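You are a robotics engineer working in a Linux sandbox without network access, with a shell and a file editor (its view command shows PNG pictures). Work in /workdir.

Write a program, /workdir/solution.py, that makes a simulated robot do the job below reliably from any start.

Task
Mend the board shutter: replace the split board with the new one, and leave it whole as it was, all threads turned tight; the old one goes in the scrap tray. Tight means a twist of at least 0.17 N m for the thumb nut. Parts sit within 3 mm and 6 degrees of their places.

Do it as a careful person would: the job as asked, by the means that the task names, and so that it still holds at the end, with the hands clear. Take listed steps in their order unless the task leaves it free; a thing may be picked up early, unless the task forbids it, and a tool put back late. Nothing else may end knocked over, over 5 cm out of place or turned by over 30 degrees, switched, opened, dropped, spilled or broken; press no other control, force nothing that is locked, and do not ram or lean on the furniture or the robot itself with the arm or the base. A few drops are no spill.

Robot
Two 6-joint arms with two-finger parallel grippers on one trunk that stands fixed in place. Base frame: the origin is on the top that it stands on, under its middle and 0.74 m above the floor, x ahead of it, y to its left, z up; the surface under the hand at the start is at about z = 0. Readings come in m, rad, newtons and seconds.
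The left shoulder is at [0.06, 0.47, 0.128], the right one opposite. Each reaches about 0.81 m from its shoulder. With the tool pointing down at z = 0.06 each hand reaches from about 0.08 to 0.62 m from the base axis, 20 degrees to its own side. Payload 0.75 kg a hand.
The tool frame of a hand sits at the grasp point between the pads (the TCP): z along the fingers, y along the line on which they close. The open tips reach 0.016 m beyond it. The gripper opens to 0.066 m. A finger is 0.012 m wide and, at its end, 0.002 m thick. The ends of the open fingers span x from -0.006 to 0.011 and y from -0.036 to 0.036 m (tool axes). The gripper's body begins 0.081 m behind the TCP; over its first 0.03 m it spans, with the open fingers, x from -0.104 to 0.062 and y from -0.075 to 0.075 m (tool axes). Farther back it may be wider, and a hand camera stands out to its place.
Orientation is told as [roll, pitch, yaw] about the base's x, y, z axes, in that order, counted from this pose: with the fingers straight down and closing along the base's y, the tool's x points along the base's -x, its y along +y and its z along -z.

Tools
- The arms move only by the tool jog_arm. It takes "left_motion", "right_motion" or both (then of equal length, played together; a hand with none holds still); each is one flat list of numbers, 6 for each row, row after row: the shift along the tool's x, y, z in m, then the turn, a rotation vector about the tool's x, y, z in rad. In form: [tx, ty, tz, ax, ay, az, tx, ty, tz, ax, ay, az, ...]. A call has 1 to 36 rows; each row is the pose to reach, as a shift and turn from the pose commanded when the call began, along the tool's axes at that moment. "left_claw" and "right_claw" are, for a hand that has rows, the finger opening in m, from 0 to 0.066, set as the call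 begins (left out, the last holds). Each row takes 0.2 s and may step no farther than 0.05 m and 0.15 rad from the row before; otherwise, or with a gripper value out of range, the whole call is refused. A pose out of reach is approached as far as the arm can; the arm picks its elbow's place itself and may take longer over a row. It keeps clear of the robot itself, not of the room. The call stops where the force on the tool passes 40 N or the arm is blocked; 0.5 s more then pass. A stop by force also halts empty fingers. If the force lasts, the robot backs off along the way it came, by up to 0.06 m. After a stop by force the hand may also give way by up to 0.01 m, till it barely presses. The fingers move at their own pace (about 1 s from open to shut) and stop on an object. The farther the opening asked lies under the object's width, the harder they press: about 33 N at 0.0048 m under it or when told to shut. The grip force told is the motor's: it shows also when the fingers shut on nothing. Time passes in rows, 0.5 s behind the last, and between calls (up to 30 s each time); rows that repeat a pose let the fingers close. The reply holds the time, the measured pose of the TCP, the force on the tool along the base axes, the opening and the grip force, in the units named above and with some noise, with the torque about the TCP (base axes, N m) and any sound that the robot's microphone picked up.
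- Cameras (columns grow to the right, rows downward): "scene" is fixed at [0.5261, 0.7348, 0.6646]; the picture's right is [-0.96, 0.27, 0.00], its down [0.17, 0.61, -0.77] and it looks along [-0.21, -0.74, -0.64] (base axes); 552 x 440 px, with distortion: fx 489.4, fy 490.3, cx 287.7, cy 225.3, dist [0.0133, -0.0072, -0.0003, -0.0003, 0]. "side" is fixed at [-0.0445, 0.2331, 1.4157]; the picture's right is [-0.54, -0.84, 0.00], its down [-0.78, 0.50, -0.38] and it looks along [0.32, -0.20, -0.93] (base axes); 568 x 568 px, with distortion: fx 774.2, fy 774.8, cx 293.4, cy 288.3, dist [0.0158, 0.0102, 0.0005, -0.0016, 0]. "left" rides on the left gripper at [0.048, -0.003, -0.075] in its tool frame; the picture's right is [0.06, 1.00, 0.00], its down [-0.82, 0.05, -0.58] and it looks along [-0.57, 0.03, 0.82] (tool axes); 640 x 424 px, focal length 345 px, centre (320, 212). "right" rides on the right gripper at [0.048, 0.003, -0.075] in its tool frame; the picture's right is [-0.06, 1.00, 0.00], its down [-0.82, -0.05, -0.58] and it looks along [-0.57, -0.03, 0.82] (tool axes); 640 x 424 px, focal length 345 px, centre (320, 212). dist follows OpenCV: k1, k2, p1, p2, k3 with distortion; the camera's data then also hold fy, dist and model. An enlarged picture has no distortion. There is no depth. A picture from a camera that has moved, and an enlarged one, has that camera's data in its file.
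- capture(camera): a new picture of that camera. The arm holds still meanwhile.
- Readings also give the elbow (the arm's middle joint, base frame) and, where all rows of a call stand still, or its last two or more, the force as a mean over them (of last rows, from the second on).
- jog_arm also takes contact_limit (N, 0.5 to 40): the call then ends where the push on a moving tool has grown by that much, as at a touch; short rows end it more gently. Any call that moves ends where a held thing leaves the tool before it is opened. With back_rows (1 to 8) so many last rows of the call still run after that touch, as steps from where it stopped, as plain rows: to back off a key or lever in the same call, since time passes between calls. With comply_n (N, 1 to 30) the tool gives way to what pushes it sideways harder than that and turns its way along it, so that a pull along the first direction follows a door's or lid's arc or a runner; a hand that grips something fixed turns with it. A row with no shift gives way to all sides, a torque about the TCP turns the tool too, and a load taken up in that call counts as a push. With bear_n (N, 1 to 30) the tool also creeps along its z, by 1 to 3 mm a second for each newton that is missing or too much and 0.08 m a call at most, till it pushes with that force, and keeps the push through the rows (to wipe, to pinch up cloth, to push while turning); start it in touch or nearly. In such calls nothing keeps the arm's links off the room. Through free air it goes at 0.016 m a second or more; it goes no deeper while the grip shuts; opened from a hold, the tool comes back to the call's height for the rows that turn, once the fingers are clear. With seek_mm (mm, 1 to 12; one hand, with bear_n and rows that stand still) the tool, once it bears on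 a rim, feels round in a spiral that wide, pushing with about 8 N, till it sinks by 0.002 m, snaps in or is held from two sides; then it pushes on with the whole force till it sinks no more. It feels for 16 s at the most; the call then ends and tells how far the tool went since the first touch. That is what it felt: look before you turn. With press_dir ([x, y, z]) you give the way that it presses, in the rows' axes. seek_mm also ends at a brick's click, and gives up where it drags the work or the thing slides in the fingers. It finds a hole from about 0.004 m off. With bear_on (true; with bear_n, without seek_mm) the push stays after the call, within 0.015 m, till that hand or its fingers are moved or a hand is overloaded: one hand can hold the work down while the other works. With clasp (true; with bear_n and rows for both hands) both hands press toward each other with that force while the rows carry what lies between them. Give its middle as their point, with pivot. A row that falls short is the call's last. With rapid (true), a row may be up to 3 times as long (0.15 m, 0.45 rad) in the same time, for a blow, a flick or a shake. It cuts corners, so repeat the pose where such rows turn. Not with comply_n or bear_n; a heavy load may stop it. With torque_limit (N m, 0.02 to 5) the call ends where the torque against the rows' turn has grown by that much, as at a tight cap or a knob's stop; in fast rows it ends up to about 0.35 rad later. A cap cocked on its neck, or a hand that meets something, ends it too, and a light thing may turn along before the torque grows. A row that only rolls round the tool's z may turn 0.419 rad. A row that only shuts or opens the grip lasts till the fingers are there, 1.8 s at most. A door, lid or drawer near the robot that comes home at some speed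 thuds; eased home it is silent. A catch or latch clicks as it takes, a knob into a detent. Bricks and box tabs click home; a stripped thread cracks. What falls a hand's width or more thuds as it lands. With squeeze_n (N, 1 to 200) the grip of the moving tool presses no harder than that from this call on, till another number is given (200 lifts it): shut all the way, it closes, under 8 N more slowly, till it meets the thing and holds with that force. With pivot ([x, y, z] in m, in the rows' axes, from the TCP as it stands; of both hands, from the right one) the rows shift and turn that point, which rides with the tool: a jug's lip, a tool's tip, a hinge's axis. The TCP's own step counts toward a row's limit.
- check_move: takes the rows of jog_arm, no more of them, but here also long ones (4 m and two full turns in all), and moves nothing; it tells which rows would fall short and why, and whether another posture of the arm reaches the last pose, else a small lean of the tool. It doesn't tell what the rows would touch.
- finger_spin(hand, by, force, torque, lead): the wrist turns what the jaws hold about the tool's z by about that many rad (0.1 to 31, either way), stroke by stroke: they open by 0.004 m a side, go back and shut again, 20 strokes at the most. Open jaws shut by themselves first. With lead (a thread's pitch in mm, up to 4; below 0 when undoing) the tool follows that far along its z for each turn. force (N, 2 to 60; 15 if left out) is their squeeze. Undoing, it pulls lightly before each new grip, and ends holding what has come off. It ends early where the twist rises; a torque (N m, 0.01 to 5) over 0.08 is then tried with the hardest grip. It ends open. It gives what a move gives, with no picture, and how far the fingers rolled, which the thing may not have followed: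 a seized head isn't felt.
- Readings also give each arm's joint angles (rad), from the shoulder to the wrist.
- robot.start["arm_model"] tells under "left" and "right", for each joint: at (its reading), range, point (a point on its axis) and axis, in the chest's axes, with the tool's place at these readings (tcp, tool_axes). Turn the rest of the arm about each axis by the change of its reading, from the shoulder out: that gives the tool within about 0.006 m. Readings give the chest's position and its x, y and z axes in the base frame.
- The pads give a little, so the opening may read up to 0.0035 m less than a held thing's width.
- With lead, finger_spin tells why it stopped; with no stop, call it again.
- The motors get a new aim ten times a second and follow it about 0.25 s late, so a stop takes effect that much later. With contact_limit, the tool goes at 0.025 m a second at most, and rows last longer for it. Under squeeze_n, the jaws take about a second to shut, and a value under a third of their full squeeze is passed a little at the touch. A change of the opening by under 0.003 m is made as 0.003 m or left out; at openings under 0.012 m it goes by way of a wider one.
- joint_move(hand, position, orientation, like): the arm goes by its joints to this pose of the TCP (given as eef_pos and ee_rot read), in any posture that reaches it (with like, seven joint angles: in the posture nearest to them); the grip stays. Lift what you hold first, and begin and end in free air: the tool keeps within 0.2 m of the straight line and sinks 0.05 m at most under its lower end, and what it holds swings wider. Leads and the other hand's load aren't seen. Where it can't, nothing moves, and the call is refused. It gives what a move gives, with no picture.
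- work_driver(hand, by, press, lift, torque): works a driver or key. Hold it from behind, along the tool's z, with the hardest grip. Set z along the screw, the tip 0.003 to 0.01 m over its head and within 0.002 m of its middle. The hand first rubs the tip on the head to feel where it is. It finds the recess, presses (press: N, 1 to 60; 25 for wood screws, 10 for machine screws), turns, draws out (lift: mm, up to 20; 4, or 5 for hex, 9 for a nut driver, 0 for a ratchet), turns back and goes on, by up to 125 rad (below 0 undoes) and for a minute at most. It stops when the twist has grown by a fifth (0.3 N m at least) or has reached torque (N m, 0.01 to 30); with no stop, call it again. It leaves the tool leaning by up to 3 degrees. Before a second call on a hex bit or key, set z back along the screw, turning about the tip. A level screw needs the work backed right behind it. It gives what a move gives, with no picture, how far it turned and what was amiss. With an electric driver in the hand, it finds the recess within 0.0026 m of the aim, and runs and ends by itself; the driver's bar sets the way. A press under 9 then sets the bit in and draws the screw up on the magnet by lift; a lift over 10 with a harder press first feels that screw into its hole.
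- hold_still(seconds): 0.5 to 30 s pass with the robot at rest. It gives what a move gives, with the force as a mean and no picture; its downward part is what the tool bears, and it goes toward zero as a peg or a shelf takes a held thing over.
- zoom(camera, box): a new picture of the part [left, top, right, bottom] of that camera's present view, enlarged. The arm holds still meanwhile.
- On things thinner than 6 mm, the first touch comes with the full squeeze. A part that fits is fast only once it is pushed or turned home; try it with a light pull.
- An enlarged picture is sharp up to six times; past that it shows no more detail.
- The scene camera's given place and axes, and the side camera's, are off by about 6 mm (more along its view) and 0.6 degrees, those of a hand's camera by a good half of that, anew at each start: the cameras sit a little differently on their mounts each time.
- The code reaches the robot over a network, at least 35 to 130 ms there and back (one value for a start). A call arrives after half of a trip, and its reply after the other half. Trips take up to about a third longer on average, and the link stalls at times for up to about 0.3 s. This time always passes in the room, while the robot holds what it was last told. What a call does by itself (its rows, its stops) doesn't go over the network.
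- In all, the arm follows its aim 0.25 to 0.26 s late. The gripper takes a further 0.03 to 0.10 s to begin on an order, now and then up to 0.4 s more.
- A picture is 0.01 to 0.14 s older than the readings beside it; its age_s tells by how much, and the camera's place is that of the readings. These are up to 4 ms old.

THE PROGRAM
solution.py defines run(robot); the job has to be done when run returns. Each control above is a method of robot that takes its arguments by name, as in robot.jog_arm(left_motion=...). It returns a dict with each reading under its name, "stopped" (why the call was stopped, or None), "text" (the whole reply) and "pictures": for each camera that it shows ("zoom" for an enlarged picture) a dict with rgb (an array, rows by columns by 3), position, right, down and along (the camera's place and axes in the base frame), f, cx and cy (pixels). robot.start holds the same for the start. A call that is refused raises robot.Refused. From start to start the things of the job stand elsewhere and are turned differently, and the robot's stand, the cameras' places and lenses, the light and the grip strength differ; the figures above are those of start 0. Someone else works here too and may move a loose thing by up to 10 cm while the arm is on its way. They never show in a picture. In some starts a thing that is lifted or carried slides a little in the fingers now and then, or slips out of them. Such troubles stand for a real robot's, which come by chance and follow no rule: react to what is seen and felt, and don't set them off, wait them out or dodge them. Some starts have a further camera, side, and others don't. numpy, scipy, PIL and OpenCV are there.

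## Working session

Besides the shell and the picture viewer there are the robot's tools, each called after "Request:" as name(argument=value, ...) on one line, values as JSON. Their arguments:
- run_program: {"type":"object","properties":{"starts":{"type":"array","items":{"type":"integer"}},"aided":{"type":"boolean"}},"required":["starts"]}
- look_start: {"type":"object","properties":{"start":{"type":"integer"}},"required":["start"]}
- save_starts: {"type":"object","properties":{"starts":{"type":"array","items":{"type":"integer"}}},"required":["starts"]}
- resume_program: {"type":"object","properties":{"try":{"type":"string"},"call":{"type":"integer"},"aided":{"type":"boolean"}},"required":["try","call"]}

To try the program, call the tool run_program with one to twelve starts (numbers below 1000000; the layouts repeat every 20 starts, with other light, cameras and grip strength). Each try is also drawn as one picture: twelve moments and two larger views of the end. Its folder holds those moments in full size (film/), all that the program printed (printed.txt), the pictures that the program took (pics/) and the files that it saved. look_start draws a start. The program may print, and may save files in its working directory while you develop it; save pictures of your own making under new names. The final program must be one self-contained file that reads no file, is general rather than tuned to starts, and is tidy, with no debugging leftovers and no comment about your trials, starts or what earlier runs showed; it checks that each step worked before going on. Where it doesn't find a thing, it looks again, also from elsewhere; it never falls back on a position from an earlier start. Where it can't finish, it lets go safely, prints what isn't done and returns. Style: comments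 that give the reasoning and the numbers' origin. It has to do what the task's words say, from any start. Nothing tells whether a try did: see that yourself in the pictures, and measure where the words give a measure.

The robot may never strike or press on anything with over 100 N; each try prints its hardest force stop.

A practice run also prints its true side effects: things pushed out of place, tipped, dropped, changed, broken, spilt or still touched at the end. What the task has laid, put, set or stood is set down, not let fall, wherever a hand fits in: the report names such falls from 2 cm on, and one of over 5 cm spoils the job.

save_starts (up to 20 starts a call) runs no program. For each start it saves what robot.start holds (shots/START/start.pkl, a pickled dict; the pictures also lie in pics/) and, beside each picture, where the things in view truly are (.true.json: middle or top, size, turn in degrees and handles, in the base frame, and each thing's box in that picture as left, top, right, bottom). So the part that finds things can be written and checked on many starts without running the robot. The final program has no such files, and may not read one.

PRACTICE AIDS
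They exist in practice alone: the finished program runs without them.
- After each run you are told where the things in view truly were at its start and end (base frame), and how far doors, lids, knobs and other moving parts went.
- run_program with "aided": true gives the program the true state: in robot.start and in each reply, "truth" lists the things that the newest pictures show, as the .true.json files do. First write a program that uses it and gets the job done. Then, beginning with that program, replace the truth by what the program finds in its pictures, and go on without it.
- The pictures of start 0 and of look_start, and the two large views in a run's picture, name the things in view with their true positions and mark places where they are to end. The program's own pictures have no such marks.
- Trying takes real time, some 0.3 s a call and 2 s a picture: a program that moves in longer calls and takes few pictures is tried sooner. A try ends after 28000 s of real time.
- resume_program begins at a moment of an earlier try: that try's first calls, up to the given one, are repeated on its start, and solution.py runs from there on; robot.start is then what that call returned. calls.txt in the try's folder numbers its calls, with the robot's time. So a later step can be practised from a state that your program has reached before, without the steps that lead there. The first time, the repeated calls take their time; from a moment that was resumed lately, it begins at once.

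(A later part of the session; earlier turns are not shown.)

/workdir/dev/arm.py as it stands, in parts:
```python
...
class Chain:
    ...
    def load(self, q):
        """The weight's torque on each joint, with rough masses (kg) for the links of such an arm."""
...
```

```bash
cd /workdir; sed -n 241,461p dev/job.py; cat dev/run.py dev/run_dev.py dev/link_dev.py
```

```text
    def put_aside(self, thing):
        if thing.support in (self.tray, self.dish):  # they are loose, and may have been moved
            self.find(thing.support)
        self.shift(thing, lambda: thing.rest, self.set_down, self.lies_aside)

    def lies_aside(self, thing):
        if thing in self.nuts:
            return np.linalg.norm((thing.T - thing.rest)[:3, 3]) < 0.008 and tilt_of(thing.T) < 0.1
        if thing in self.straps and near(thing.T, thing.rest, 0.02, 0.15):
            return True
        if thing.support in (self.tray, self.dish):
            self.seek(thing.support, *thing.support.T[:2, 3])
        # The split board has to lie on the tray's floor, within its walls.
        extent = np.abs(apply(inv(self.tray.T), thing.points(thing.T)))
        self.link.say('in tray', mm(extent.max(0)))  # dev
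        return thing is self.old and (extent < (0.051, 0.1925, 0.027)).all()

    # ---- fitting a part over its pins

    def thread_on(self, arm, tips, depth):
        """Bring the held part down over its studs or dowels, whose tips stand at that height, at least so deep.
        The holes have about 0.9 mm of play, and the hand lands within some 0.6 mm; so it may take a few tries,
        and the later ones go round the place in rings. If none does it, or the part sits badly in the fingers, it
        is laid aside for a new grip."""
        thing = arm.held
        if self.sits_well(arm):
            self.carry(arm, thing.place)
        rings = [r * np.array((np.cos(a), np.sin(a))) for r in (0.0008, 0.0015) for a in np.arange(6) * 2.1 + r * 600]
        yaw = 0.05 if thing in self.nuts else 0.004
        for offset in [(0, 0)] * 3 + rings:
            if thing in self.nuts:
                close = arm.look_closer(thing.middle())
                self.measure_hold(arm, close)
                self.link.note(cam=close.camera, tool=arm.where()); self.link.show(close, close.fits, 'close')  # dev
            if not self.sits_well(arm) or np.linalg.norm((thing.T - thing.place)[:2, 3]) > 0.01:
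                self.link.say('ODD hold')  # dev
                break
            rim = pose((*offset, tips - thing.place[2, 3])) @ thing.place
            arm.press(rim @ inv(arm.hold), 0.003, 0.007, (0.0005, 0.0005, 0.001, 0.012, 0.012, yaw))
            arm.track()
            self.link.say('PRESSED', thing.name, 0, mm(step_of(inv(rim) @ thing.T)), arm.force.round(1))  # dev
            if thing.T[2, 3] > tips - depth - 0.001:
                arm.sink(0.005)
                arm.track()
                self.link.say('  sunk', mm(step_of(inv(rim) @ thing.T)), arm.force.round(1))  # dev
            self.check_grip(arm)
            self.shaken()
            if thing.T[2, 3] < tips - depth:
                return True
            arm.move(raised(rim, 0.008) @ inv(arm.hold), 0.005)
            self.look(arm)
        self.set_down(arm)
        return False

    def seat(self, arm):
        """Thread the held board or strap on, and push it down to its place."""
        thing = arm.held
        if self.thread_on(arm, DOWEL_TOP if thing is self.new else STUD_TOP, 0.003):
            goal = pose(np.r_[thing.T[:2, 3], thing.place[2, 3]], thing.place[:3, :3])
            arm.move(raised(goal, -0.003) @ inv(arm.hold), 0.004)
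            self.link.say('seated', thing.name, mm(step_of(inv(thing.place) @ arm.where() @ arm.hold)), arm.force.round(1))  # dev
            self.let_go(arm)
            thing.T = goal

    def in_place(self, thing):
        """The task allows 3 mm and 6 degrees; a part that isn't right down on its pins shows by a smaller tilt."""
        return near(thing.place, thing.T, 0.003, 3 * DEG)

    def fit_part(self, thing):
        self.shift(thing, lambda: thing.place, self.seat, self.in_place)

    # ---- the nuts

    def on_stud(self, thing):
        miss = np.abs(thing.T - thing.place)[:3, 3]
        return thing in self.nuts and (miss < (0.004, 0.004, 0.01)).all() and tilt_of(thing.T) < 0.2

    def regrip(self, arm, nut, twist):
        """Open, turn the wrist to this twist, and centre the hand on the nut again."""
        arm.roll(twist, arm.grasp.opening)
        x, y, z = arm.grasp.aim(nut.T)[:3, 3]
        arm.settle(tool_at(x, y, z, heading(arm.where())), (0.0015, 0.0015, 0.0015, 0.02, 0.02, 0.05), 2)

    def turn(self, arm, nut, twist, claw=None, **options):
        """Turn the nut by the wrist. It rises or sinks by 1 mm a turn, between the thread's ends."""
        before = arm.twist
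        stopped = arm.roll(twist, claw, **options)['stopped']
        self.check_grip(arm)
        nut.turned += arm.twist - before
        z = np.clip(nut.T[2, 3] - (arm.twist - before) / (2 * np.pi) * MM, STRAP_TOP, NUT_FREE)
        nut.T = flat(*nut.place[:2, 3], z)
        self.link.say('  stroke', 'turned %.2f' % nut.turned, mm(arm.where()[:3, 3] - nut.T[:3, 3]), arm.gap, arm.reading('ft_torque')[2], arm.force.round(1))  # dev
        return stopped

    def undo(self, arm, nut):
        """Turn a nut off its stud, with a stroke to spare, and lift it. The last stroke ends with the wrist as
        it began, for the nut must not be turned back while it could still catch the thread."""
        home = arm.twist
        nut.turned, nut.tight = THREAD, False
        while nut.turned + home - arm.twist > -0.9 * STROKE:
            if self.turn(arm, nut, -STROKE / 2, 0):
                raise Lost('the nut does not turn')
            self.regrip(arm, nut, STROKE / 2)
        self.turn(arm, nut, home, 0)
        self.lift(arm, nut)

    def screw_on(self, arm):
        """Set the held nut on its thread's start, and turn it down to its seat and tight."""
        nut = arm.held
        if not self.thread_on(arm, STUD_TOP, 0.0028):
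            return
        home = arm.twist
        arm.held = None
        nut.T, nut.turned = raised(nut.place, NUT_FREE - STRAP_TOP), 0.0
        self.turn(arm, nut, STROKE / 2, stride=0.3, touching=True)  # still pressing, so that the thread takes
        arm.jog([arm.q])
        while not nut.tight and nut.turned < THREAD + STROKE:
            self.regrip(arm, nut, arm.twist - FLAT * int((arm.twist + STROKE / 2 + 0.1) / FLAT))
            # A stop on torque comes 0.25 s late, so the last 1.2 rad before the seat are turned slowly.
            fast = np.clip(arm.twist + THREAD - 1.2 - nut.turned, arm.twist + 0.01, STROKE / 2)
            seated = self.turn(arm, nut, fast, 0, torque_limit=0.12)
            while not seated and arm.twist < STROKE / 2 - 0.1:
                seated = self.turn(arm, nut, min(arm.twist + 3, STROKE / 2), stride=0.1, torque_limit=0.08)
            if seated:
                self.tighten(arm, nut)
        self.regrip(arm, nut, home)
        arm.move(raised(arm.where(), 0.04), 0.01)
        self.shaken()

    def tighten(self, arm, nut):
        """Creep on until the twist is there. On its seat the nut gets there within 0.3 rad."""
        if arm.twist > 2.0:  # too near the wrist's stop
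            self.regrip(arm, nut, arm.twist - 4 * FLAT)
            arm.set_fingers(0)
        before, felt = arm.twist, [0.0] * 3
        trace = []  # dev
        while np.mean(felt[-3:]) < TIGHT_AIM and arm.twist + arm.lead[5] * arm.chain.spin < before + 0.8:
            arm.creep(0.05)
            self.check_grip(arm)
            felt.append(abs(arm.reading('ft_torque')[2]))
            trace.append((arm.twist * 1e3, arm.lead[5] * arm.chain.spin * 1e3, abs(arm.reading('ft_torque')[2]) * 1e3, arm.gap * 1e4, np.linalg.norm((arm.where() - nut.T)[:2, 3]) * 1e4))  # dev
        nut.tight = np.convolve(felt, np.ones(3) / 3).max() > TIGHT
        self.link.say('tight', nut.name, '\n', np.round(np.array(trace).T).astype(int))  # dev
        nut.turned += arm.twist - before
        arm.jog([arm.q])

    def screwed_down(self, nut):
        """Tight within a turn of where the seat should be, and seen there. A nut that binds sooner is cocked."""
        return nut.tight and nut.turned > THREAD - 2 * np.pi and np.linalg.norm((nut.T - nut.place)[:3, 3]) < 0.003

    def fit_nut(self, nut):
        self.shift(nut, lambda: nut.place, self.screw_on, self.screwed_down)

    # ---- from start to end

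    def find_shutter(self):
        """Find the shutter to some 20 mm from the room's cameras or, failing that, from the hands'."""
        for arm in self.arms:
            arm.move(self.rest_pose(arm), 0.035)
        for spot in (None, (0.25, 0.15), (0.25, -0.15), (0.35, 0.2), (0.35, -0.2)):
            if spot:
                arm = self.arms[spot[1] < 0]
                arm.move(tool_at(*spot, 0.28), 0.035)
                views = [arm.look()]
                arm.move(self.rest_pose(arm), 0.035)
            else:
                views = self.room_views()
            # The hands' cameras are up to 6 degrees off their readings, those of the room less than one.
            prior = spread(0.02, 0.02, 0.01, 0.07, 0.07, 0.1) if spot else spread(0.02, 0.02, 0.002, 0.01, 0.01, 0.1)
            finds = [fit([view], self.frame.shape, T, prior, (), 15 if spot else 4)
                     for view in views for T in search(view, self.frame.shape, np.array((0.35, 0, 0)), 0.3)]
            best = max(finds, key=lambda found: found.merit, default=None)
            if best: self.link.say('shutter', '%.2f' % best.share, best.count, mm(step_of(best.T)))  # dev
            if best and best.count > 100 and best.share > 0.4:  # the straps, not yet known, hide a third of it
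                return flat(*best.T[:2, 3], 0, wrap(yaw_of(best.T), np.pi))
        raise Trouble('the shutter is nowhere to be seen')

    def survey(self):
        """Find the shutter roughly, then exactly with each hand, and then the other things."""
        base = inv(self.find_shutter())
        for arm in self.arms:
            arm.base = base
            arm.doubt((0, 0, 0), (0.02, 0.02, 0.001), (0.001, 0.001, 0.02))
        self.frame.T, self.frame.shape = np.eye(4), NuttedFrame()
        for thing in [self.old] + self.straps:
            thing.T = thing.place
        views = []
        for arm in self.arms:
            pictures = (self.link.call('capture', camera=arm.side)['pictures'] for _ in range(3))
            if not (arm.find_mount(self.link.robot.start['pictures']) or any(map(arm.find_mount, pictures))):
                raise Trouble('the %s camera does not show its fingers' % arm.side)
            stands = ((-0.1, 0.07), (-0.05, 0.1), (-0.12, 0.13))
            if not any(self.look_from(x, y * arm.sign)[1].shows_shutter for x, y in stands):
                raise Trouble('the %s camera does not show the shutter' % arm.side)
            views += [self.look_from(x, y * arm.sign)[1] for x, y in ((0.13, 0.23), (-0.03, 0.3))]
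        self.frame.shape = Frame()
        for nut in self.nuts:
            nut.T = nut.place
        for thing, level in ((self.tray, JIG_TOP), (self.new, 0.024), (self.dish, JIG_TOP), (self.rests, JIG_TOP)):
            finds = [found for view in views for found in self.sightings([view], thing, (0.05, 0), 0.4, [level])]
            if not self.adopt(thing, finds):
                self.find(thing)
            self.link.say('found', thing.name, mm(step_of(thing.T)))  # dev
        self.new.spot = levelled(self.new.T)

    def steps(self):
        steps = [('find the shutter and its parts', self.survey)]
        steps += [('take off the ' + part.name, self.put_aside, part) for part in self.nuts + self.straps]
        steps += [('put the split board in the scrap tray', self.put_aside, self.old)]
        steps += [('fit the ' + part.name, self.fit_part, part) for part in [self.new] + self.straps[::-1]]
        return steps + [('fit and tighten the ' + nut.name, self.fit_nut, nut) for nut in self.nuts[::-1]]

    def withdraw(self, arm):
        """Put down what the hand may still hold, and take it clear of the work."""
        if arm.held:
            try:
                self.set_down(arm)
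            except (Trouble, Lost):
                self.put_down(arm)
        if self.frame.T is not None:
            self.fly(arm, self.rest_pose(arm), OPEN)
from dev.job import *


def run(robot):
    job = Job(robot)
    troubles = (Trouble, Lost, robot.Refused, np.linalg.LinAlgError)
    steps = job.steps()
    try:
        while steps:
            _, step, *parts = steps[0]
            step(*parts)
            del steps[0]
        print('The shutter is mended, and the split board lies in the scrap tray.')
    except troubles as why:
        print('Stopped: %s. Not done: %s.' % (why, '; '.join(what for what, *_ in steps)))
    for arm in job.arms:
        try:
            job.withdraw(arm)
        except troubles as why:
            print('The %s hand could not be taken clear: %s.' % (arm.side, why))
from dev.job import *
import traceback, json
def run(robot):
    cfg=json.load(open('/workdir/dev/cfg.json'))
    job=None; done=0
    key='/workdir/ck/%.2f_%.4f.pkl'
    def name(r): return key%(r['time'],r['left_eef_pos'][0]+r['right_eef_pos'][1]+r['left_wrist_force'][0])
    def things(): return [job.frame,job.old,job.new,job.tray,job.dish,job.rests]+job.straps+job.nuts
    if robot.start['time']>1:
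        import glob
        files=[f for f in glob.glob('/workdir/ck/*.pkl') if abs(float(os.path.basename(f).split('_')[0])-robot.start['time'])<0.35]
        print(files); st=pickle.load(open(cfg.get('ck') or max(files,key=os.path.getmtime),'rb')); done=st['done']
        robot.start.update(arm_model=st['start']['arm_model']); robot.start['pictures']=dict(st['start']['pictures'])
        job=Job(robot); job.link.n=st['n']
        for a,s in zip(job.arms,st['arms']):
            a.chain.__dict__.update(s.pop('chain')); a.__dict__.update(s)
        for t,s in zip(things(),st['things']): t.T=s['T']; t.turned=s['turned']; t.tight=s['tight']
        job.new.spot=st['things'][2]['spot']
    else: job=Job(robot)
    def keep(k):
        st=dict(done=k,n=job.link.n,start=dict(arm_model=robot.start['arm_model'],pictures={c:0 for c in robot.start['pictures']}),
            arms=[{k:v for k,v in a.__dict__.items() if k not in('link','chain','held','grasp','drive','view')}|{'chain':dict(a.chain.__dict__)} for a in job.arms],
            things=[dict(T=t.T,turned=t.turned,tight=t.tight,spot=t.spot) for t in things()])
        pickle.dump(st,open(name(job.link.last),'wb'))
    try:
        for k,(what,step,*args) in enumerate(job.steps()):
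            if k<done: continue
            if k>=cfg['until']: break
            if k: keep(k)
            job.link.say('=====',k,what,'cpu %.0f'%time.process_time())
            step(*args)
        for arm in job.arms: job.withdraw(arm)
        print('done at',job.link.last['time'])
    except Exception as e:
        job.link.say(traceback.format_exc()); print('FAILED',what,repr(e))
    finally:
        job.link.save()
from dev.geom import *
import pickle, time, os
np.set_printoptions(suppress=True,linewidth=220)
def mm(v,d=1): return np.round(np.asarray(v)*1e3,d)
class Link:
    def __init__(s,robot):
        s.robot=robot; s.last=dict(robot.start); s.n=0; s.log=[]; s.out=open('out.txt','w'); s.shots=0
    def call(s,name,**k):
        r=getattr(s.robot,name)(**k); s.n+=1
        s.last.update(r)
        pics={c:{a:b for a,b in p.items() if a!='rgb'} for c,p in r.get('pictures',{}).items()}
        s.log.append((name,k,{a:b for a,b in dict(s.last,pictures=pics).items() if a not in('arm_model','text')}))
        extra=[l for l in r['text'].split('\n') if 'ound' in l or 'heard' in l]
        if r['stopped'] or extra: s.say('   !',name,r['stopped'],*extra)
        return r
    def say(s,*a): print(s.n,'t%.0f'%s.last['time'],*a,file=s.out,flush=True)
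    def show(s,view,fits,tag):
        im=(np.clip((view.img/255)**0.7,0,1)*255).astype(np.uint8)[:,:,::-1].copy()
        for F in fits:
            if not hasattr(F,'debug'): continue
            if id(view) not in F.debug: continue
            for u,ok in zip(F.debug[id(view)][0],F.debug[id(view)][2]):
                cv2.circle(im,tuple(int(x) for x in u*16),18,(255,255,0) if ok else (0,0,255),-1,cv2.LINE_AA,4)
        os.makedirs('ov',exist_ok=True); s.shots+=1
        cv2.imwrite('ov_%03d_%s.jpg'%(s.n,tag.replace(' ','_')),im,[cv2.IMWRITE_JPEG_QUALITY,85])
    def note(s,**k):
        if s.log: s.log[-1][2].update(k)
    def save(s): pickle.dump(s.log,open('log.pkl','wb'))
```

```bash
cd /workdir; cat dev/arm.py; cat s52.py dev/off.py
```

```text
from dev.shapes import *


# ---------------------------------------------------------------- the hand and its camera

# Corners of one finger in tool axes, y counted from its inner face; measured in the hand cameras' pictures.
TIP_NEAR, TIP_FAR, TIP_OUTER = (0.00835, 0, 0.016), (-0.00155, 0, 0.016), (0.00835, 0.002, 0.016)
ROOT_FAR, ROOT_OUTER = (-0.0213, 0.0054, -0.04), (0.01975, 0.02586, -0.04)
FINGER_HULLS = (
    (TIP_NEAR, TIP_FAR, TIP_OUTER, ROOT_FAR, ROOT_OUTER, (-0.0266, 0.0068, -0.055), (-0.03, 0.05, -0.055)),
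    (ROOT_OUTER, (0.01975, 0.008, -0.04), (0.01975, 0.07, -0.04), (-0.03, 0.07, -0.04), (-0.03, 0.02, -0.04)))
OPEN = 0.066


def finger_points(points, gap, sign):
    return (np.array(points, float) + (0, gap / 2, 0)) * (1, sign, 1)


def hand_points(gap):
    """Points all over the fingers and on the front of the gripper's body, in tool axes."""
    tip = np.array([(x, y, TIP) for x in (-0.0016, 0.0034, 0.0084) for y in (0, 0.002)])
    root = np.array([(x, y, -0.04) for x in (-0.0213, 0, 0.0198) for y in (0.005, 0.026)])
    finger = np.r_[np.linspace(tip, root, 15).reshape(-1, 3), [(x, 0.05, -0.05) for x in (-0.03, 0.02)]]
    body = [(x, y, -0.081) for x in np.linspace(-0.104, 0.062, 7) for y in np.linspace(-0.075, 0.075, 7)]
    return np.r_[finger_points(finger, gap, 1), finger_points(finger, gap, -1), body]


class Fingers:
    """The fingers' outline as the hand's own camera sees it, in tool axes."""
    covers = ()

    def __init__(self, gap):
        self.gap = gap

    def outline(self, edges, eye, f):
        for sign in (-1, 1):
            for a, b, t0, t1, out in ((ROOT_OUTER, TIP_OUTER, 0.3, 0.97, (1, 0, 0)),
                                      (TIP_NEAR, TIP_FAR, 0.15, 0.85, (0, -1, 0)),
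                                      (TIP_FAR, ROOT_FAR, 0.03, 0.8, (0, -1, 0))):
                a, b = finger_points((a, b), self.gap, sign)
                edges.line(a + t0 * (b - a), a + t1 * (b - a), np.multiply(out, (1, sign, 1)), 'dark', 0.0, 0.002)


class Chain:
    """The arm's six turning joints as robot.start tells them."""

    def __init__(self, model, chest):
        self.moving = [i for i, axis in enumerate(model['axis']) if np.linalg.norm(axis) > 0.5]
        self.at = np.array(model['at'])[self.moving]
        self.range = np.array(model['range'])[self.moving]
        self.point = apply(chest, np.array(model['point'])[self.moving])
        self.axis = unit(np.array(model['axis'])[self.moving] @ chest[:3, :3].T)
        self.tool = chest @ pose(model['tcp'], Rotation.from_matrix(np.array(model['tool_axes']).T).as_matrix())
        self.spin = np.sign(self.axis[5] @ self.tool[:3, 2])  # the two arms' last joints count opposite ways

    def forward(self, q):
        """The tool's pose and each joint's point and axis."""
        turns = Rotation.from_rotvec(self.axis * (q - self.at)[:, None]).as_matrix()
        T, points, axes = np.eye(4), [], []
        for p, a, R in zip(self.point, self.axis, turns):
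            points.append(apply(T, p))
            axes.append(T[:3, :3] @ a)
            T = T @ pose(p - R @ p, R)
        return T @ self.tool, np.array(points), np.array(axes)

    def jacobian(self, q):
        """The tool's step, in its own axes, for a turn of each joint."""
        T, points, axes = self.forward(q)
        return np.c_[np.cross(axes, T[:3, 3] - points) @ T[:3, :3], axes @ T[:3, :3]].T

    def load(self, q):
        """The weight's torque on each joint, with rough masses (kg) for the links of such an arm."""
        T, points, axes = self.forward(q)
        middles = np.r_[(points[1:5] + points[2:6]) / 2, [apply(T, (0, 0, -0.1))]]
        weights = np.outer((0.8, 0.35, 0.4, 0.2, 0.6), (0, 0, -9.8))
        return np.array([axes[j] @ np.cross(middles[max(j - 1, 0):] - points[j], weights[max(j - 1, 0):]).sum(0)
                         for j in range(6)])


class Arm:
    """One arm. All poses are true ones in the job's frame: the gap between reading and truth is modelled as joint
    offsets, sag under weight, a shift of the arm's foot and one of the tool, and is learnt from pictures."""

    ERROR_SIZE = np.r_[[0.04] * 6,  # joint offsets: together they make the 2 to 6 degrees that a hand may be off
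                       1e-5, 0.002, 0.005, 0.012, 0.012, 1e-5,  # sag in rad for each N m; none about upright axes
                       [0.004] * 3, [0.008] * 3,  # the foot's shift and turn
                       [0.0004] * 3, [0.003] * 3]  # the tool's
    BAND = np.array([2.5, 7, 5, 1, 1, 1.5]) * 1e-3  # rad by which friction lets each joint rest off its aim

    def __init__(self, link, side):
        self.link, self.side = link, side
        start = link.last
        chest = pose(start['chest position'], np.array(start['chest axes']).T)
        self.chain = Chain(start['arm_model'][side], chest)
        self.sign = 1 if side == 'left' else -1
        # The camera's mount as the robot's description gives it; find_mount refines it.
        self.mount = pose((0.0479, -0.003 * self.sign, -0.0747),
                          rot((0, 0, -0.0597 * self.sign)) @ rot((0, -0.6129, 0)) @ rot((0, 0, np.pi / 2)))
        self.base = np.eye(4)
        self.error = np.zeros(24)
        self.cov = np.diag(self.ERROR_SIZE ** 2)
        self.fixed_at = self.view = None
        self.lead = np.zeros(6)
        self.held = self.grasp = None  # the thing in the fingers, and the Grip that it was taken with
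        self.hold = self.likely_hold = None  # its pose in tool axes as last seen, and as it was taken or slid to
        self.hold_seen = False

    def reading(self, name):
        return self.link.last[self.side + '_' + name]

    @property
    def q(self):
        return np.array(self.reading('joint angles'))[self.chain.moving]

    @property
    def gap(self):
        return self.reading('finger_gap')

    @property
    def force(self):
        return self.base[:3, :3] @ self.reading('wrist_force')

    def model(self, q, error=None):
        """The tool's true pose at joint readings q."""
        e = self.error if error is None else error
        bent = self.chain.forward(q + e[:6] + e[6:12] * self.chain.load(q))[0]
        return self.base @ nudge(e[12:18]) @ bent @ nudge(e[18:24])

    def where(self):
        return self.model(self.q)

    def track(self):
        """Note where the held thing is now."""
        if self.held:
            self.held.T = self.where() @ self.hold

    def solve(self, H, q):
        """Joint readings near q at which the tool truly is at H, or None."""
        for _ in range(40):
            miss = step_of(inv(self.model(q)) @ H)
            if np.abs(miss).max() < 2e-5:
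                inside = (q > self.chain.range[:, 0] + 0.02) & (q < self.chain.range[:, 1] - 0.02)
                return q if inside.all() else None
            J = self.chain.jacobian(q)
            turn = np.linalg.solve(J.T @ J + 1e-5 * np.eye(6), J.T @ miss)
            q = q + turn * min(1, 0.3 / np.abs(turn).max())
        return None

    # ---- seeing

    def camera(self):
        return self.where() @ self.mount

    def look(self):
        """A picture from this hand, with the fingers masked."""
        picture = self.link.call('capture', camera=self.side)['pictures'][self.side]
        self.view = self.mask_fingers(View(picture, self.camera()))
        return self.view

    def look_closer(self, X):
        """The part of that picture round the point X, enlarged four times."""
        size = np.array((self.view.w, self.view.h))
        corner = np.int32(np.clip(self.view.project(apply(inv(self.camera()), X)) - size / 8, 0, 0.75 * size))
        reply = self.link.call('zoom', camera=self.side, box=np.r_[corner, corner + size // 4].tolist())
        return self.mask_fingers(View(reply['pictures']['zoom'], self.camera()))

    def mask_fingers(self, view):
        hidden = np.zeros((view.h, view.w), np.uint8)
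        for sign in (-1, 1):
            for hull in FINGER_HULLS:
                uv = view.project(apply(inv(self.mount), finger_points(hull, self.gap, sign)))
                cv2.fillConvexPoly(hidden, cv2.convexHull(np.int32(uv)), 1)
        view.free = cv2.dilate(hidden, np.ones((11, 11), np.uint8)) == 0
        return view

    def find_mount(self, pictures):
        """Fit the camera's mount to the fingers' outline. The mount is off by some 3.5 mm and 0.3 degrees. A fit
        that has taken a finger's inner edge for an outer one still finds two thirds, so nearly all is asked."""
        view = View(pictures[self.side], self.mount)
        prior = carried(spread(*[0.0035] * 3, *[0.005] * 3), self.mount)
        best = best_fit([view], Fingers(self.gap), np.eye(4), prior, reach=25, tries=200, enough=0.95)
        self.link.say('mount', self.side, '%.2f' % best.share, best.count, mm(step_of(best.T)))  # dev
        if best.share > 0.85:
            self.mount = inv(best.T) @ self.mount
        return best.share > 0.85

    def tool_cov(self):
        """How unsure the tool's true pose is just now (a step in tool axes), and its change with the error model."""
        q = self.q
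        here = inv(self.model(q))
        J = np.array([step_of(here @ self.model(q, self.error + d)) for d in np.eye(24) * 1e-5]).T / 1e-5
        return J @ self.cov @ J.T, J

    def encoder_cov(self):
        """The encoders count in steps of 1.5 mrad, which is 0.44 mrad rms."""
        J = self.chain.jacobian(self.q)
        return J @ J.T * 0.0005 ** 2

    def doubt(self, at, shift, turn):
        """Allow that the job's frame lies otherwise than thought, by so much shift and turn about a point."""
        A = adjoint(inv(self.base) @ pose(at))
        self.cov[12:18, 12:18] += A @ np.diag(np.r_[shift, turn] ** 2) @ A.T

    def drift(self):
        """Let the model give a little as the hand travels, for it isn't exact."""
        H = self.where()
        way = 0.0 if self.fixed_at is None else np.linalg.norm(step_of(inv(self.fixed_at) @ H) * (1, 1, 1, .1, .1, .1))
        self.doubt(H[:3, 3], [0.0001 + 0.003 * way] * 3, [0.0004 + 0.01 * way] * 3)
        self.fixed_at = H

    def learn(self, H, info):
        """Take in that the tool truly is at H, known as well as info tells (a Kalman step, iterated)."""
        before = self.error.copy()
        L = np.linalg.cholesky(info + 1e-3 * np.eye(6)).T
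        noise = np.eye(6) + L @ self.encoder_cov() @ L.T
        for _ in range(3):
            J = L @ self.tool_cov()[1]
            gain = self.cov @ J.T @ np.linalg.inv(J @ self.cov @ J.T + noise)
            self.error = before + gain @ (L @ step_of(inv(self.where()) @ H) + J @ (self.error - before))
        self.cov = self.cov - gain @ J @ self.cov
        self.cov = (self.cov + self.cov.T) / 2

    # ---- moving

    def jog(self, path, claw=None, touching=False, **options):
        """Play a path of joint aims. Rows count from the last aim, which leads the readings only while the hand
        presses on something; in free air every move ends with the aim amid the friction's dead band."""
        first = inv(self.chain.forward(self.q + self.lead)[0])
        rows = [float(v) for q in path for v in step_of(first @ self.chain.forward(q)[0])]
        if claw is not None:
            options[self.side + '_claw'] = float(claw)
        reply = self.link.call('jog_arm', **{self.side + '_motion': rows}, **options)
        self.lead = path[-1] - self.q if touching and not reply['stopped'] else np.zeros(6)
        return reply

    def drive(self, goals, claw=None, **options):
        """Go through these joint readings, each joint's aim led by its friction; the last row lets that lead go.
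        Tells why the move was stopped, if it was."""
        path, last, way = [], self.q, np.zeros(6)
        for q in goals:
            turned = np.abs(q - last) > 0.001
            way = np.where(turned, np.sign(q - last), way)
            last = np.where(turned, q, last)
            path.append(q + way * self.BAND)
        while len(path) > 33:  # a call takes 36 rows
            stopped = self.jog(path[:24], claw, touching=True, **options)['stopped']
            if stopped:
                return stopped
            path = path[24:]
        return self.jog(path + [path[-1]] * 2 + [goals[-1]], claw, **options)['stopped']

    def follow(self, poses, claw=None, **options):
        goals = [self.q]
        for H in poses:
            goals.append(self.joints(H, goals[-1]))
        return self.drive(goals[1:], claw, **options)

    def move(self, H, stride=0.03, claw=None):
        self.follow(between(self.where(), H, stride), claw)

    def posture(self, H):
        """Joint readings for a pose with the fingers about straight down, elbow up, or None if out of reach."""
        dx, dy = apply(inv(self.base), H[:3, 3])[:2] - self.chain.point[0, :2]
        turn = np.arctan2(dy, dx) * self.chain.axis[0, 2]
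        q = np.array([turn, 0.4, 1.0, 0.0, 1.8, 0.0])
        level = self.model(q)
        q[5] = wrap(heading(level) - heading(H)) * self.chain.spin
        return self.solve(H, q)

    def joints(self, H, q=None):
        """Joint readings for a pose that has to be reached: near q or, without that, in the usual posture."""
        q = self.posture(H) if q is None else self.solve(H, q)
        if q is None:
            raise Trouble('the %s arm does not reach %s' % (self.side, np.round(H[:3, 3], 3)))
        return q

    def elbow_out(self, q):
        """How far the elbow stands out sideways beyond the shoulder, where there may be a wall."""
        points = self.chain.forward(q)[1]
        return (points[2, 1] - points[1, 1]) * self.sign

    def settle(self, H, allow, tries, point=np.eye(4)):
        """Bring the tool to H within allow: shift and turn, in the job's axes, of a point that rides with it."""
        for _ in range(tries):
            q = self.q
            here = self.model(q) @ point
            A = np.kron(np.eye(2), here[:3, :3]) / np.array(allow)[:, None]
            miss = A @ step_of(inv(here) @ H @ point)
            held_off = np.linalg.norm(self.force) > 20 or not near(here, H @ point, 0.025, 0.1)
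            if np.abs(miss).max() < 1 or held_off:
                break
            J = A @ adjoint(inv(point)) @ self.chain.jacobian(q)
            turn = np.linalg.solve(J.T @ J + np.eye(6) / 0.01 ** 2, J.T @ miss)
            way = np.clip(turn / 0.001, -1, 1)
            self.jog([q + turn + way * self.BAND] * 2 + [q + turn])

    def take_weight(self, weight):
        """Let the next move aim higher by as much as shoulder and elbow (200 and 130 N m a rad) sag under it."""
        levers = -self.where()[2, :3] @ self.chain.jacobian(self.q)[:3]
        self.lead = weight * levers * (0, 1 / 200, 1 / 130, 0, 0, 0)

    def press(self, H, above, beyond, allow):
        """Come down on the pose H from so far above it, and aim so far beyond it. Only the shoulder's joint turns
        for that, since the friction of the others then keeps the aim that has been settled."""
        q = self.joints(H, self.q)
        up = np.eye(6)[1] / (H[:3, :3] @ self.chain.jacobian(q)[:3, 1])[2]  # turn for each metre of height
        start = self.model(q + above * up)
        self.move(start, 0.01)
        self.settle(start, allow, 6, self.hold)
        self.link.say('hover', mm(((self.where() - start) @ self.hold)[:3, 3]), mm(rotvec(self.where()[:3, :3] @ start[:3, :3].T)))  # dev
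        q = self.q - np.sign(up) * self.BAND
        self.jog([q - depth * up for depth in np.linspace(0, above + beyond, 7)[1:]], touching=True)

    def sink(self, depth):
        """Aim that much lower, again by the shoulder's joint alone."""
        q = self.q + self.lead
        q[1] -= depth / (self.where()[:3, :3] @ self.chain.jacobian(self.q)[:3, 1])[2]
        self.jog([q] * 2, touching=True)

    @property
    def twist(self):
        """The last joint's angle, counted about the tool's z: the way that tightens is positive."""
        return self.q[5] * self.chain.spin

    def roll(self, twist, claw=None, stride=0.41, **options):
        """Set the fingers, then turn the last joint alone to this twist."""
        q, angle = self.q + self.lead, (twist - self.twist) * self.chain.spin
        n = int(abs(angle) / stride) + 1
        return self.jog([q + (0, 0, 0, 0, 0, angle * i / n) for i in range(claw is None, n + 1)], claw, **options)

    def creep(self, angle):
        """Aim the last joint a little farther, and wait, so that the torque is read as a mean."""
        self.jog([self.q + self.lead + (0, 0, 0, 0, 0, angle * self.chain.spin)] * 3, touching=True)

    def set_fingers(self, claw):
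        self.jog([self.q + self.lead], claw)
from dev.off import *
from pics import pics
import json,os
import dev.arm; dev.arm.mm=mm
P=pics('028_start52')
def pic(c):
    j=json.load(open(P[c][:-4]+'.json')); j['rgb']=cv2.imread(P[c])[:,:,::-1]; return j
if __name__=='__main__':
    print({k:v for k,v in pic(483).items() if k!='rgb'})
    ims=[]
    for c,(u,v),r in ((483,(420,128),50),(514,(316,130),50),(491,(368,60),30),(487,(387,185),25),(489,(318,187),25),(526,(376,38),30)):
        im=cv2.imread(P[c]); im=cv2.copyMakeBorder(im,r,r,r,r,0)[v:v+2*r,u:u+2*r]
        ims.append(cv2.resize((255*(im/255.)**.7).astype(np.uint8),(500,500),interpolation=cv2.INTER_CUBIC))
    cv2.imwrite('v/m.png',np.vstack([np.hstack(ims[:3]),np.hstack(ims[3:])]))
"""offline helpers"""
from dev.job import *
from dev.tools import load2, hand_view, draw
from mont import mont
import pickle,time,io
class FakeRobot:
    def __init__(s,n): s.start=pickle.load(open(f'/workdir/shots/{n%20}/start.pkl','rb'))
def bench(n,y0):
    import os; cwd=os.getcwd(); os.chdir('/tmp/dry'); job=Job(FakeRobot(n)); os.chdir(cwd)
    job.link.say=lambda *a: print(*a); job.link.show=lambda *a: None
    for a in job.arms: a.base=inv(flat(0.3,y0))
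    job.frame.T=np.eye(4)
    for t in [job.old]+job.straps+job.nuts: t.T=t.place
    job.tray.T=flat(.17,.235,.012); job.dish.T=flat(0,-.31,.012); job.rests.T=flat(0,.325,.012); job.new.T=job.new.spot=flat(.171,-.22,.024)
    return job
```

```bash
cd /workdir; cat pics.py dev/tools.py; sed -n 478,530p runs/028_start52/calls.txt | cut -c1-110; ls runs | tr '\n' ' '
```

```text
import glob,cv2,numpy as np,sys
def pics(run):
    calls=[l.split() for l in open(f'/workdir/runs/{run}/calls.txt') if l[0].isdigit()]
    pc=[int(c[0]) for c in calls if c[3].rstrip(':,') in('capture','zoom')]
    files=sorted((f for f in glob.glob(f'/workdir/runs/{run}/pics/*.png') if not f.split('/')[-1].startswith('000')),key=lambda f:int(f.split('/')[-1].split('_')[0]))
    assert len(pc)==len(files),(len(pc),len(files))
    return dict(zip(pc,files))
if __name__=='__main__':
    P=pics(sys.argv[1]); a,b=int(sys.argv[2]),int(sys.argv[3]); ims=[]
    for c,f in P.items():
        if a<=c<=b:
            im=cv2.imread(f); im=(255*(im/255.)**.7).astype(np.uint8); im=cv2.resize(im,(400,265)); cv2.putText(im,str(c),(5,20),0,.7,(0,255,255),2); ims.append(im)
    while len(ims)%4: ims.append(ims[0]*0)
    cv2.imwrite('/workdir/v/m.png',np.vstack([np.hstack(ims[i:i+4]) for i in range(0,len(ims),4)]))
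import pickle
from dev.vision import *
from mont import mont
def draw(view,fits,scale=1.5,gain=1.0):
    im=cv2.resize((np.clip((view.img/255)**0.7*gain,0,1)*255).astype(np.uint8)[:,:,::-1],None,fx=scale,fy=scale,interpolation=cv2.INTER_CUBIC)
    for F in fits:
        if not hasattr(F,'debug'): continue
        if id(view) not in F.debug: continue
        for u,ok in zip(F.debug[id(view)][0],F.debug[id(view)][2]):
            cv2.circle(im,tuple(int(x) for x in ((u+.5)*scale-.5)*16),20,(255,255,0) if ok else (0,0,255),-1,cv2.LINE_AA,4)
    return im
def read_pose(r,h): return pose(r[h+'_eef_pos'],Rotation.from_euler('xyz',r[h+'_ee_rot']).as_matrix()@DOWN)
def cam_pose(p):
    u,_,vt=np.linalg.svd(np.c_[p['right'],p['down'],p['along']]); return pose(p['position'],u@vt)
def load(run):
    log=pickle.load(open(f'runs/{run}/log.pkl','rb')); out={}
    for i,(n,k,r) in enumerate(log):
        if i and r['pictures'] and 'cam' in r: out[i]=(list(r['pictures'].values())[0],r['cam'],r,k)
    return out
def ortho_img(pic,C,z,x0,x1,y0,y1,res,grid=.01,gain=1.):
    v=View(pic,C); X,Y=np.meshgrid(np.arange(x0,x1,res),np.arange(y1,y0,-res))
    uv=v.project(apply(inv(C),np.stack([X,Y,0*X+z],-1)))
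    im=cv2.remap(v.img,uv.astype(np.float32),None,cv2.INTER_CUBIC); im=(np.clip(np.maximum(im/255,0)**.7*gain,0,1)*255).astype(np.uint8)[:,:,::-1].copy()
    o=im.copy()
    for x in np.arange(np.ceil(x0/grid),x1/grid):
        u=int(round((x*grid-x0)/res)); cv2.line(o,(u,0),(u,9999),(255,255,0),1)
        if x%2==0: cv2.putText(im,'%d'%round(x*grid*1e3),(u-10,12),0,.4,(255,255,255))
    for y in np.arange(np.ceil(y0/grid),y1/grid):
        u=int(round((y1-y*grid)/res)); cv2.line(o,(0,u),(9999,u),(255,255,0),1)
        if y%2==0: cv2.putText(im,'%d'%round(y*grid*1e3),(0,u+4),0,.4,(255,255,255))
    return cv2.addWeighted(im,.8,o,.2,0)

from dev.arm import *
def hand_view(D,i):
    p,C,r,k=D[i]; v=View(p,C); a=Arm.__new__(Arm); a.mount=inv(r['tool'])@C
    class L: last=r
    a.link=L; a.side=k['camera']; a.mask_fingers(v); return v
np.set_printoptions(suppress=True,linewidth=200)
def mm(v,d=1): return np.round(np.asarray(v)*1e3,d)
def sig(F,prior): return mm(np.sqrt(np.diag(np.linalg.inv(F.info+prior))),2)
import glob
def load2(run):
    """call number -> (picture, camera pose, reply, args) for the hand pictures of a run"""
    log=pickle.load(open(f'runs/{run}/log.pkl','rb')); out={}
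    files=sorted(f for f in glob.glob(f'runs/{run}/pics/*.png') if not f.split('/')[-1].startswith('000'))
    k=0
    for i,(n,a,r) in enumerate(log):
        for c,p in r['pictures'].items():
            f=files[k]; k+=1
            assert c in f,(c,f)
            if 'cam' in r: out[i+1]=(Lazy(p,f),r['cam'],r,a)
    return out,log
class Lazy(dict):
    def __init__(s,p,f): dict.__init__(s,p); s.f=f
    def __missing__(s,k): return cv2.imread(s.f)[:,:,::-1]
478 1030.7 s jog_arm
479 1031.9 s jog_arm
480 1034.0 s jog_arm
481 1034.1 s capture
482 1037.9 s jog_arm
483 1037.9 s capture
484 1039.3 s jog_arm
485 1041.7 s jog_arm
486 1044.5 s jog_arm
487 1044.5 s capture
488 1046.9 s jog_arm
489 1047.0 s capture
490 1049.5 s jog_arm
491 1049.5 s capture
492 1055.9 s jog_arm
493 1056.0 s capture
494 1058.4 s jog_arm
495 1058.4 s capture
496 1060.9 s jog_arm
497 1061.0 s capture
498 1071.0 s jog_arm
499 1071.0 s capture
500 1073.5 s jog_arm
501 1073.6 s capture
502 1076.2 s jog_arm
503 1076.2 s capture
504 1086.2 s jog_arm
505 1091.8 s jog_arm
506 1091.8 s capture
507 1096.0 s jog_arm
508 1096.1 s capture
509 1098.5 s jog_arm
510 1098.5 s capture
511 1105.0 s zoom
512 1110.4 s jog_arm
513 1115.8 s jog_arm
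514 1115.9 s capture
515 1120.9 s jog_arm
516 1120.9 s capture
517 1123.3 s jog_arm
518 1123.4 s capture
519 1125.9 s jog_arm
520 1126.0 s capture
521 1134.9 s jog_arm
522 1134.9 s capture
523 1137.4 s jog_arm
524 1137.4 s capture
525 1139.9 s jog_arm
526 1140.0 s capture
527 1149.9 s jog_arm
528 1155.1 s jog_arm
529 1155.2 s capture
530 1157.7 s jog_arm
002_start0 003_start0 003_start6 004_start0 005_start0 005_start1 005_start3 005_start5 006_start0 007_start0 008_start0 009_start0 010_start0 011_start0 012_start0 012_start1 012_start2 012_start3 013_start0 013_start1 013_start10 013_start11 013_start2 013_start3 013_start4 013_start5 013_start6 013_start7 013_start8 013_start9 014_start2 014_start4 014_start5 014_start7 015_start12 016_start4 017_start4 018_start4 019_start13 019_start14 019_start15 019_start16 019_start17 019_start18 019_start19 019_start20 019_start21 019_start22 019_start23 019_start24 020_start25 020_start26 024_start102 024_start130 024_start141 024_start26 024_start27 024_start28 024_start29 024_start30 024_start31 024_start32 024_start33 024_start34 025_start35 025_start36 025_start37 025_start38 025_start39 025_start40 025_start41 025_start42 025_start43 025_start44 025_start45 025_start46 026_start23 027_start23 028_start47 028_start48 028_start49 028_start50 028_start51 028_start52 028_start53 028_start54 028_start55 028_start56 028_start57 028_start58 
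```

```bash
cd /workdir; python3 s52.py; cat dev/geom.py | sed -n 1,110p
```

```text
{'position': [0.1815, -0.1566, 0.1669], 'right': [0.0443, 0.9989, -0.0157], 'down': [0.8159, -0.0271, 0.5776], 'along': [0.5766, -0.0384, -0.8162], 'f': 344.8, 'cx': 320.0, 'cy': 212.0, 'age_s': 0.033}
import numpy as np
import cv2
from scipy.spatial.transform import Rotation

MM = 0.001
DEG = np.pi / 180
DOWN = np.diag([-1.0, 1.0, -1.0])  # tool axes with the fingers straight down, closing along y


class Trouble(Exception):
    """A step can't be finished."""


class Lost(Exception):
    """A thing has left the fingers, or isn't where it should be; it has to be taken up anew."""


# ---------------------------------------------------------------- rigid poses (4 x 4 matrices)

def pose(p=(0, 0, 0), R=None):
    T = np.eye(4)
    T[:3, 3] = p
    if R is not None:
        T[:3, :3] = R
    return T


def rot(w):
    return Rotation.from_rotvec(np.array(w, float)).as_matrix()


def rotvec(R):
    return Rotation.from_matrix(R).as_rotvec()


def flat(x, y, z=0.0, yaw=0.0):
    return pose((x, y, z), rot((0, 0, yaw)))


def inv(T):
    return pose(-T[:3, :3].T @ T[:3, 3], T[:3, :3].T)


def apply(T, X):
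    return np.asarray(X, float) @ T[:3, :3].T + T[:3, 3]


def nudge(v):
    """The pose of a six-number step: shift, then rotation vector."""
    return pose(v[:3], rot(v[3:]))


def step_of(T):
    return np.r_[T[:3, 3], rotvec(T[:3, :3])]


def yaw_of(T):
    return np.arctan2(T[1, 0], T[0, 0])


def tilt_of(T):
    return np.arccos(np.clip(T[2, 2], -1, 1))


def levelled(T):
    return flat(*T[:3, 3], yaw_of(T))


def near(A, B, shift, turn):
    """Whether two poses differ by less than this shift and this turn."""
    step = step_of(inv(A) @ B)
    return np.linalg.norm(step[:3]) < shift and np.linalg.norm(step[3:]) < turn


def unit(v):
    v = np.asarray(v, float)
    return v / np.maximum(np.linalg.norm(v, axis=-1, keepdims=True), 1e-12)


def wrap(a, period=2 * np.pi):
    return (a + period / 2) % period - period / 2


def tool_at(x, y, z, yaw=0.0):
    return flat(x, y, z, yaw) @ pose(R=DOWN)


def heading(H):
    """The yaw of a tool that points down."""
    return yaw_of(H @ pose(R=DOWN))


def lean_of(H):
    """The angle between a tool's fingers and straight down."""
    return np.pi - tilt_of(H)


def raised(T, by):
    return pose((0, 0, by)) @ T


def backed(H, by):
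    return H @ pose((0, 0, -by))


def between(start, end, stride):
    """Poses along the straight way, stride apart and turning by 0.11 rad at most (a row may turn 0.15)."""
    step = step_of(inv(start) @ end)
    n = int(max(np.linalg.norm(step[:3]) / stride, np.linalg.norm(step[3:]) / 0.11)) + 1
    return [start @ nudge(step * (i + 1) / n) for i in range(n)]
```

View /workdir/v/m.png

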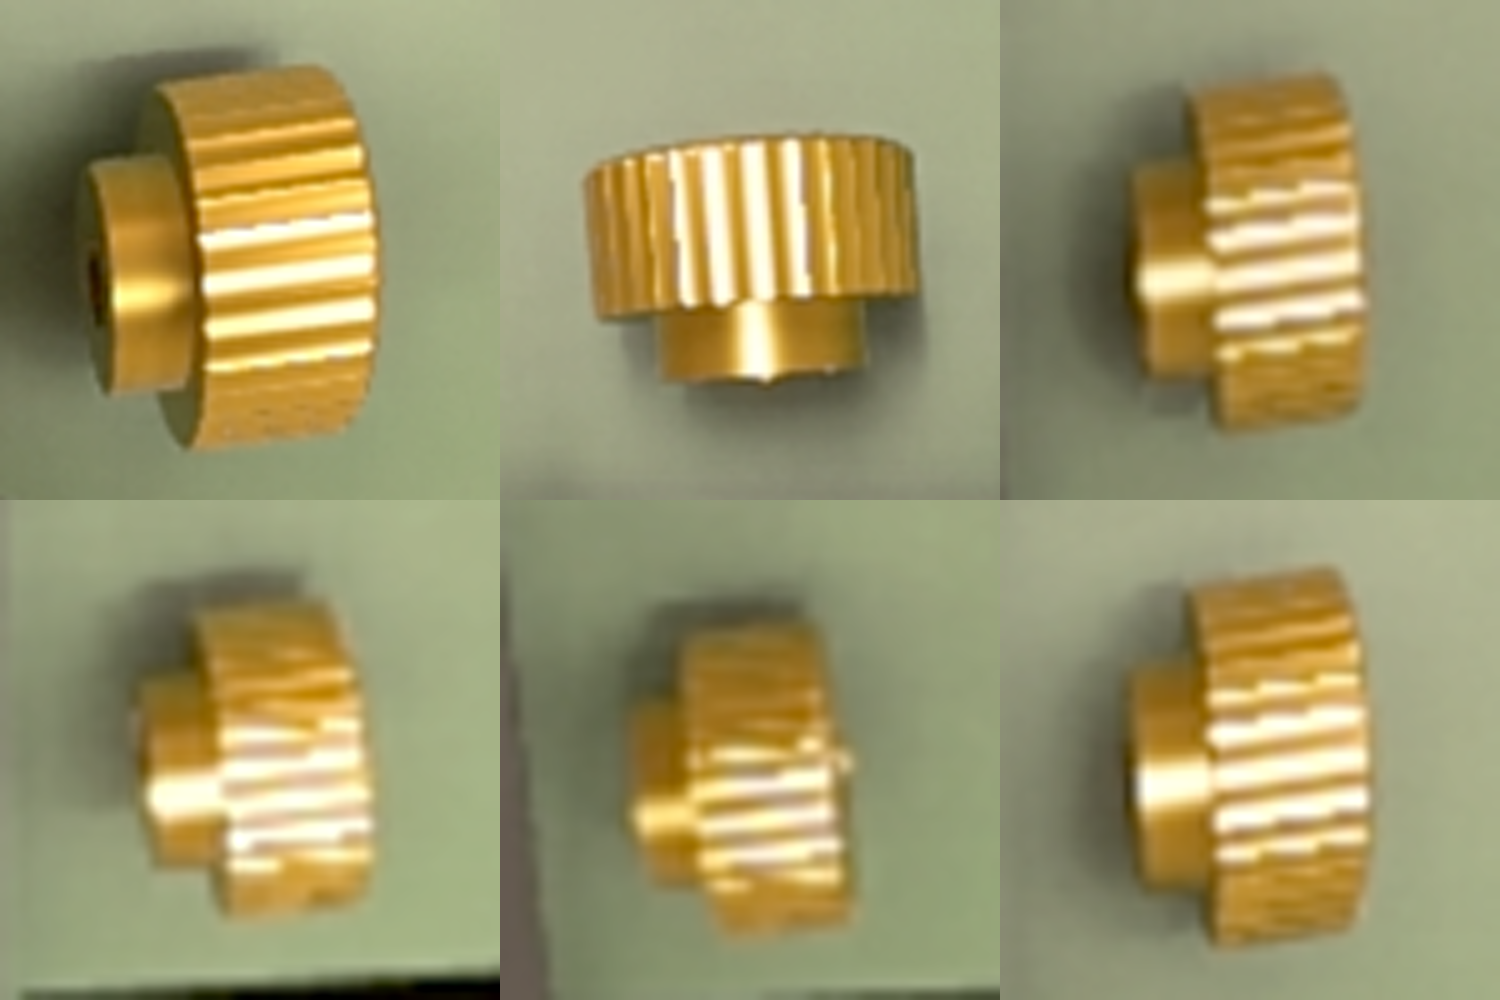

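```bash
cd /workdir; ls runs/028_start52; cat runs/028_start52/printed.txt | tail -5; python3 - <<'E'
import json
d=json.load(open('/workdir/shots/52/pics/000_scene.true.json'))
print(str(d)[:2500])
E
```

```text
calls.txt
film
film.png
pics
printed.txt
solution.py
Stopped: no picture shows the near right nut. Not done: fit and tighten the near right nut.
{'time_s': 0.0, 'things': [{'name': 'new board', 'centre': [0.471, -0.275, 0.031], 'size': [0.34, 0.055, 0.014], 'yaw': -90.0, 'tilt': 0, 'foot_top_z': [0.024, 0.038], 'box': [169, 106, 225, 204]}, {'name': 'strap hinge', 'centre': [0.289, 0.05, 0.053], 'size': [0.034, 0.234, 0.018], 'yaw': -90.0, 'tilt': 0, 'foot_top_z': [0.044, 0.062], 'box': [263, 199, 372, 242]}, {'name': 'strap hinge', 'centre': [0.289, -0.16, 0.053], 'size': [0.034, 0.234, 0.018], 'yaw': -90.0, 'tilt': 0, 'foot_top_z': [0.044, 0.062], 'box': [234, 139, 331, 174]}, {'name': 'thumb nut', 'centre': [0.229, 0.05, 0.056], 'size': [0.025, 0.025, 0.016], 'yaw': -90.0, 'tilt': 0, 'foot_top_z': [0.048, 0.064], 'box': [338, 205, 350, 218]}, {'name': 'thumb nut', 'centre': [0.371, 0.05, 0.056], 'size': [0.025, 0.025, 0.016], 'yaw': -90.0, 'tilt': 0, 'foot_top_z': [0.048, 0.064], 'box': [273, 224, 286, 236]}, {'name': 'thumb nut', 'centre': [0.229, -0.16, 0.056], 'size': [0.025, 0.025, 0.016], 'yaw': -90.0, 'tilt': 0, 'foot_top_z': [0.048, 0.064], 'box': [301, 143, 312, 154]}, {'name': 'thumb nut', 'centre': [0.371, -0.16, 0.056], 'size': [0.025, 0.025, 0.016], 'yaw': -90.0, 'tilt': 0, 'foot_top_z': [0.048, 0.064], 'box': [243, 157, 254, 168]}, {'name': 'split board', 'centre': [0.3, -0.055, 0.037], 'size': [0.34, 0.055, 0.014], 'yaw': -90.0, 'tilt': 0, 'foot_top_z': [0.03, 0.044], 'box': [258, 141, 337, 256]}, {'name': 'scrap', 'top': [0.47, 0.18, 0.016], 'size':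 [0.379, 0.094], 'yaw': -90.0}, {'name': 'board shutter', 'centre': [0.3, -0.055, 0.036], 'size': [0.34, 0.197, 0.047], 'yaw': -90.0, 'tilt': 0, 'foot_top_z': [0.012, 0.059], 'box': [229, 135, 369, 266]}, {'name': 'repair jig board', 'centre': [0.346, -0.055, 0.012], 'size': [0.9, 0.36, 0.024], 'yaw': -90.0, 'tilt': 0, 'foot_top_z': [0.0, 0.024], 'box': [156, 89, 459, 436]}, {'name': 'nut dish', 'centre': [0.3, -0.365, 0.019], 'size': [0.12, 0.12, 0.014], 'yaw': -90.0, 'tilt': 0, 'foot_top_z': [0.012, 0.026], 'box': [224, 101, 280, 137]}, {'name': 'scrap tray', 'centre': [0.47, 0.18, 0.027], 'size': [0.385, 0.1, 0.03], 'yaw': -90.0, 'tilt': 0, 'foot_top_z': [0.012, 0.042], 'box': [201, 220, 317, 417]}, {'name': 'leaflet', 'centre': [0.626, -0.055, 0.133], 'size': [0.42, 0.193, 0.265], 'yaw': -90.0, 'tilt': 0, 'foot_top_z': [0.0, 0.265], 'box': [70, 84, 219, 345]}]}
```

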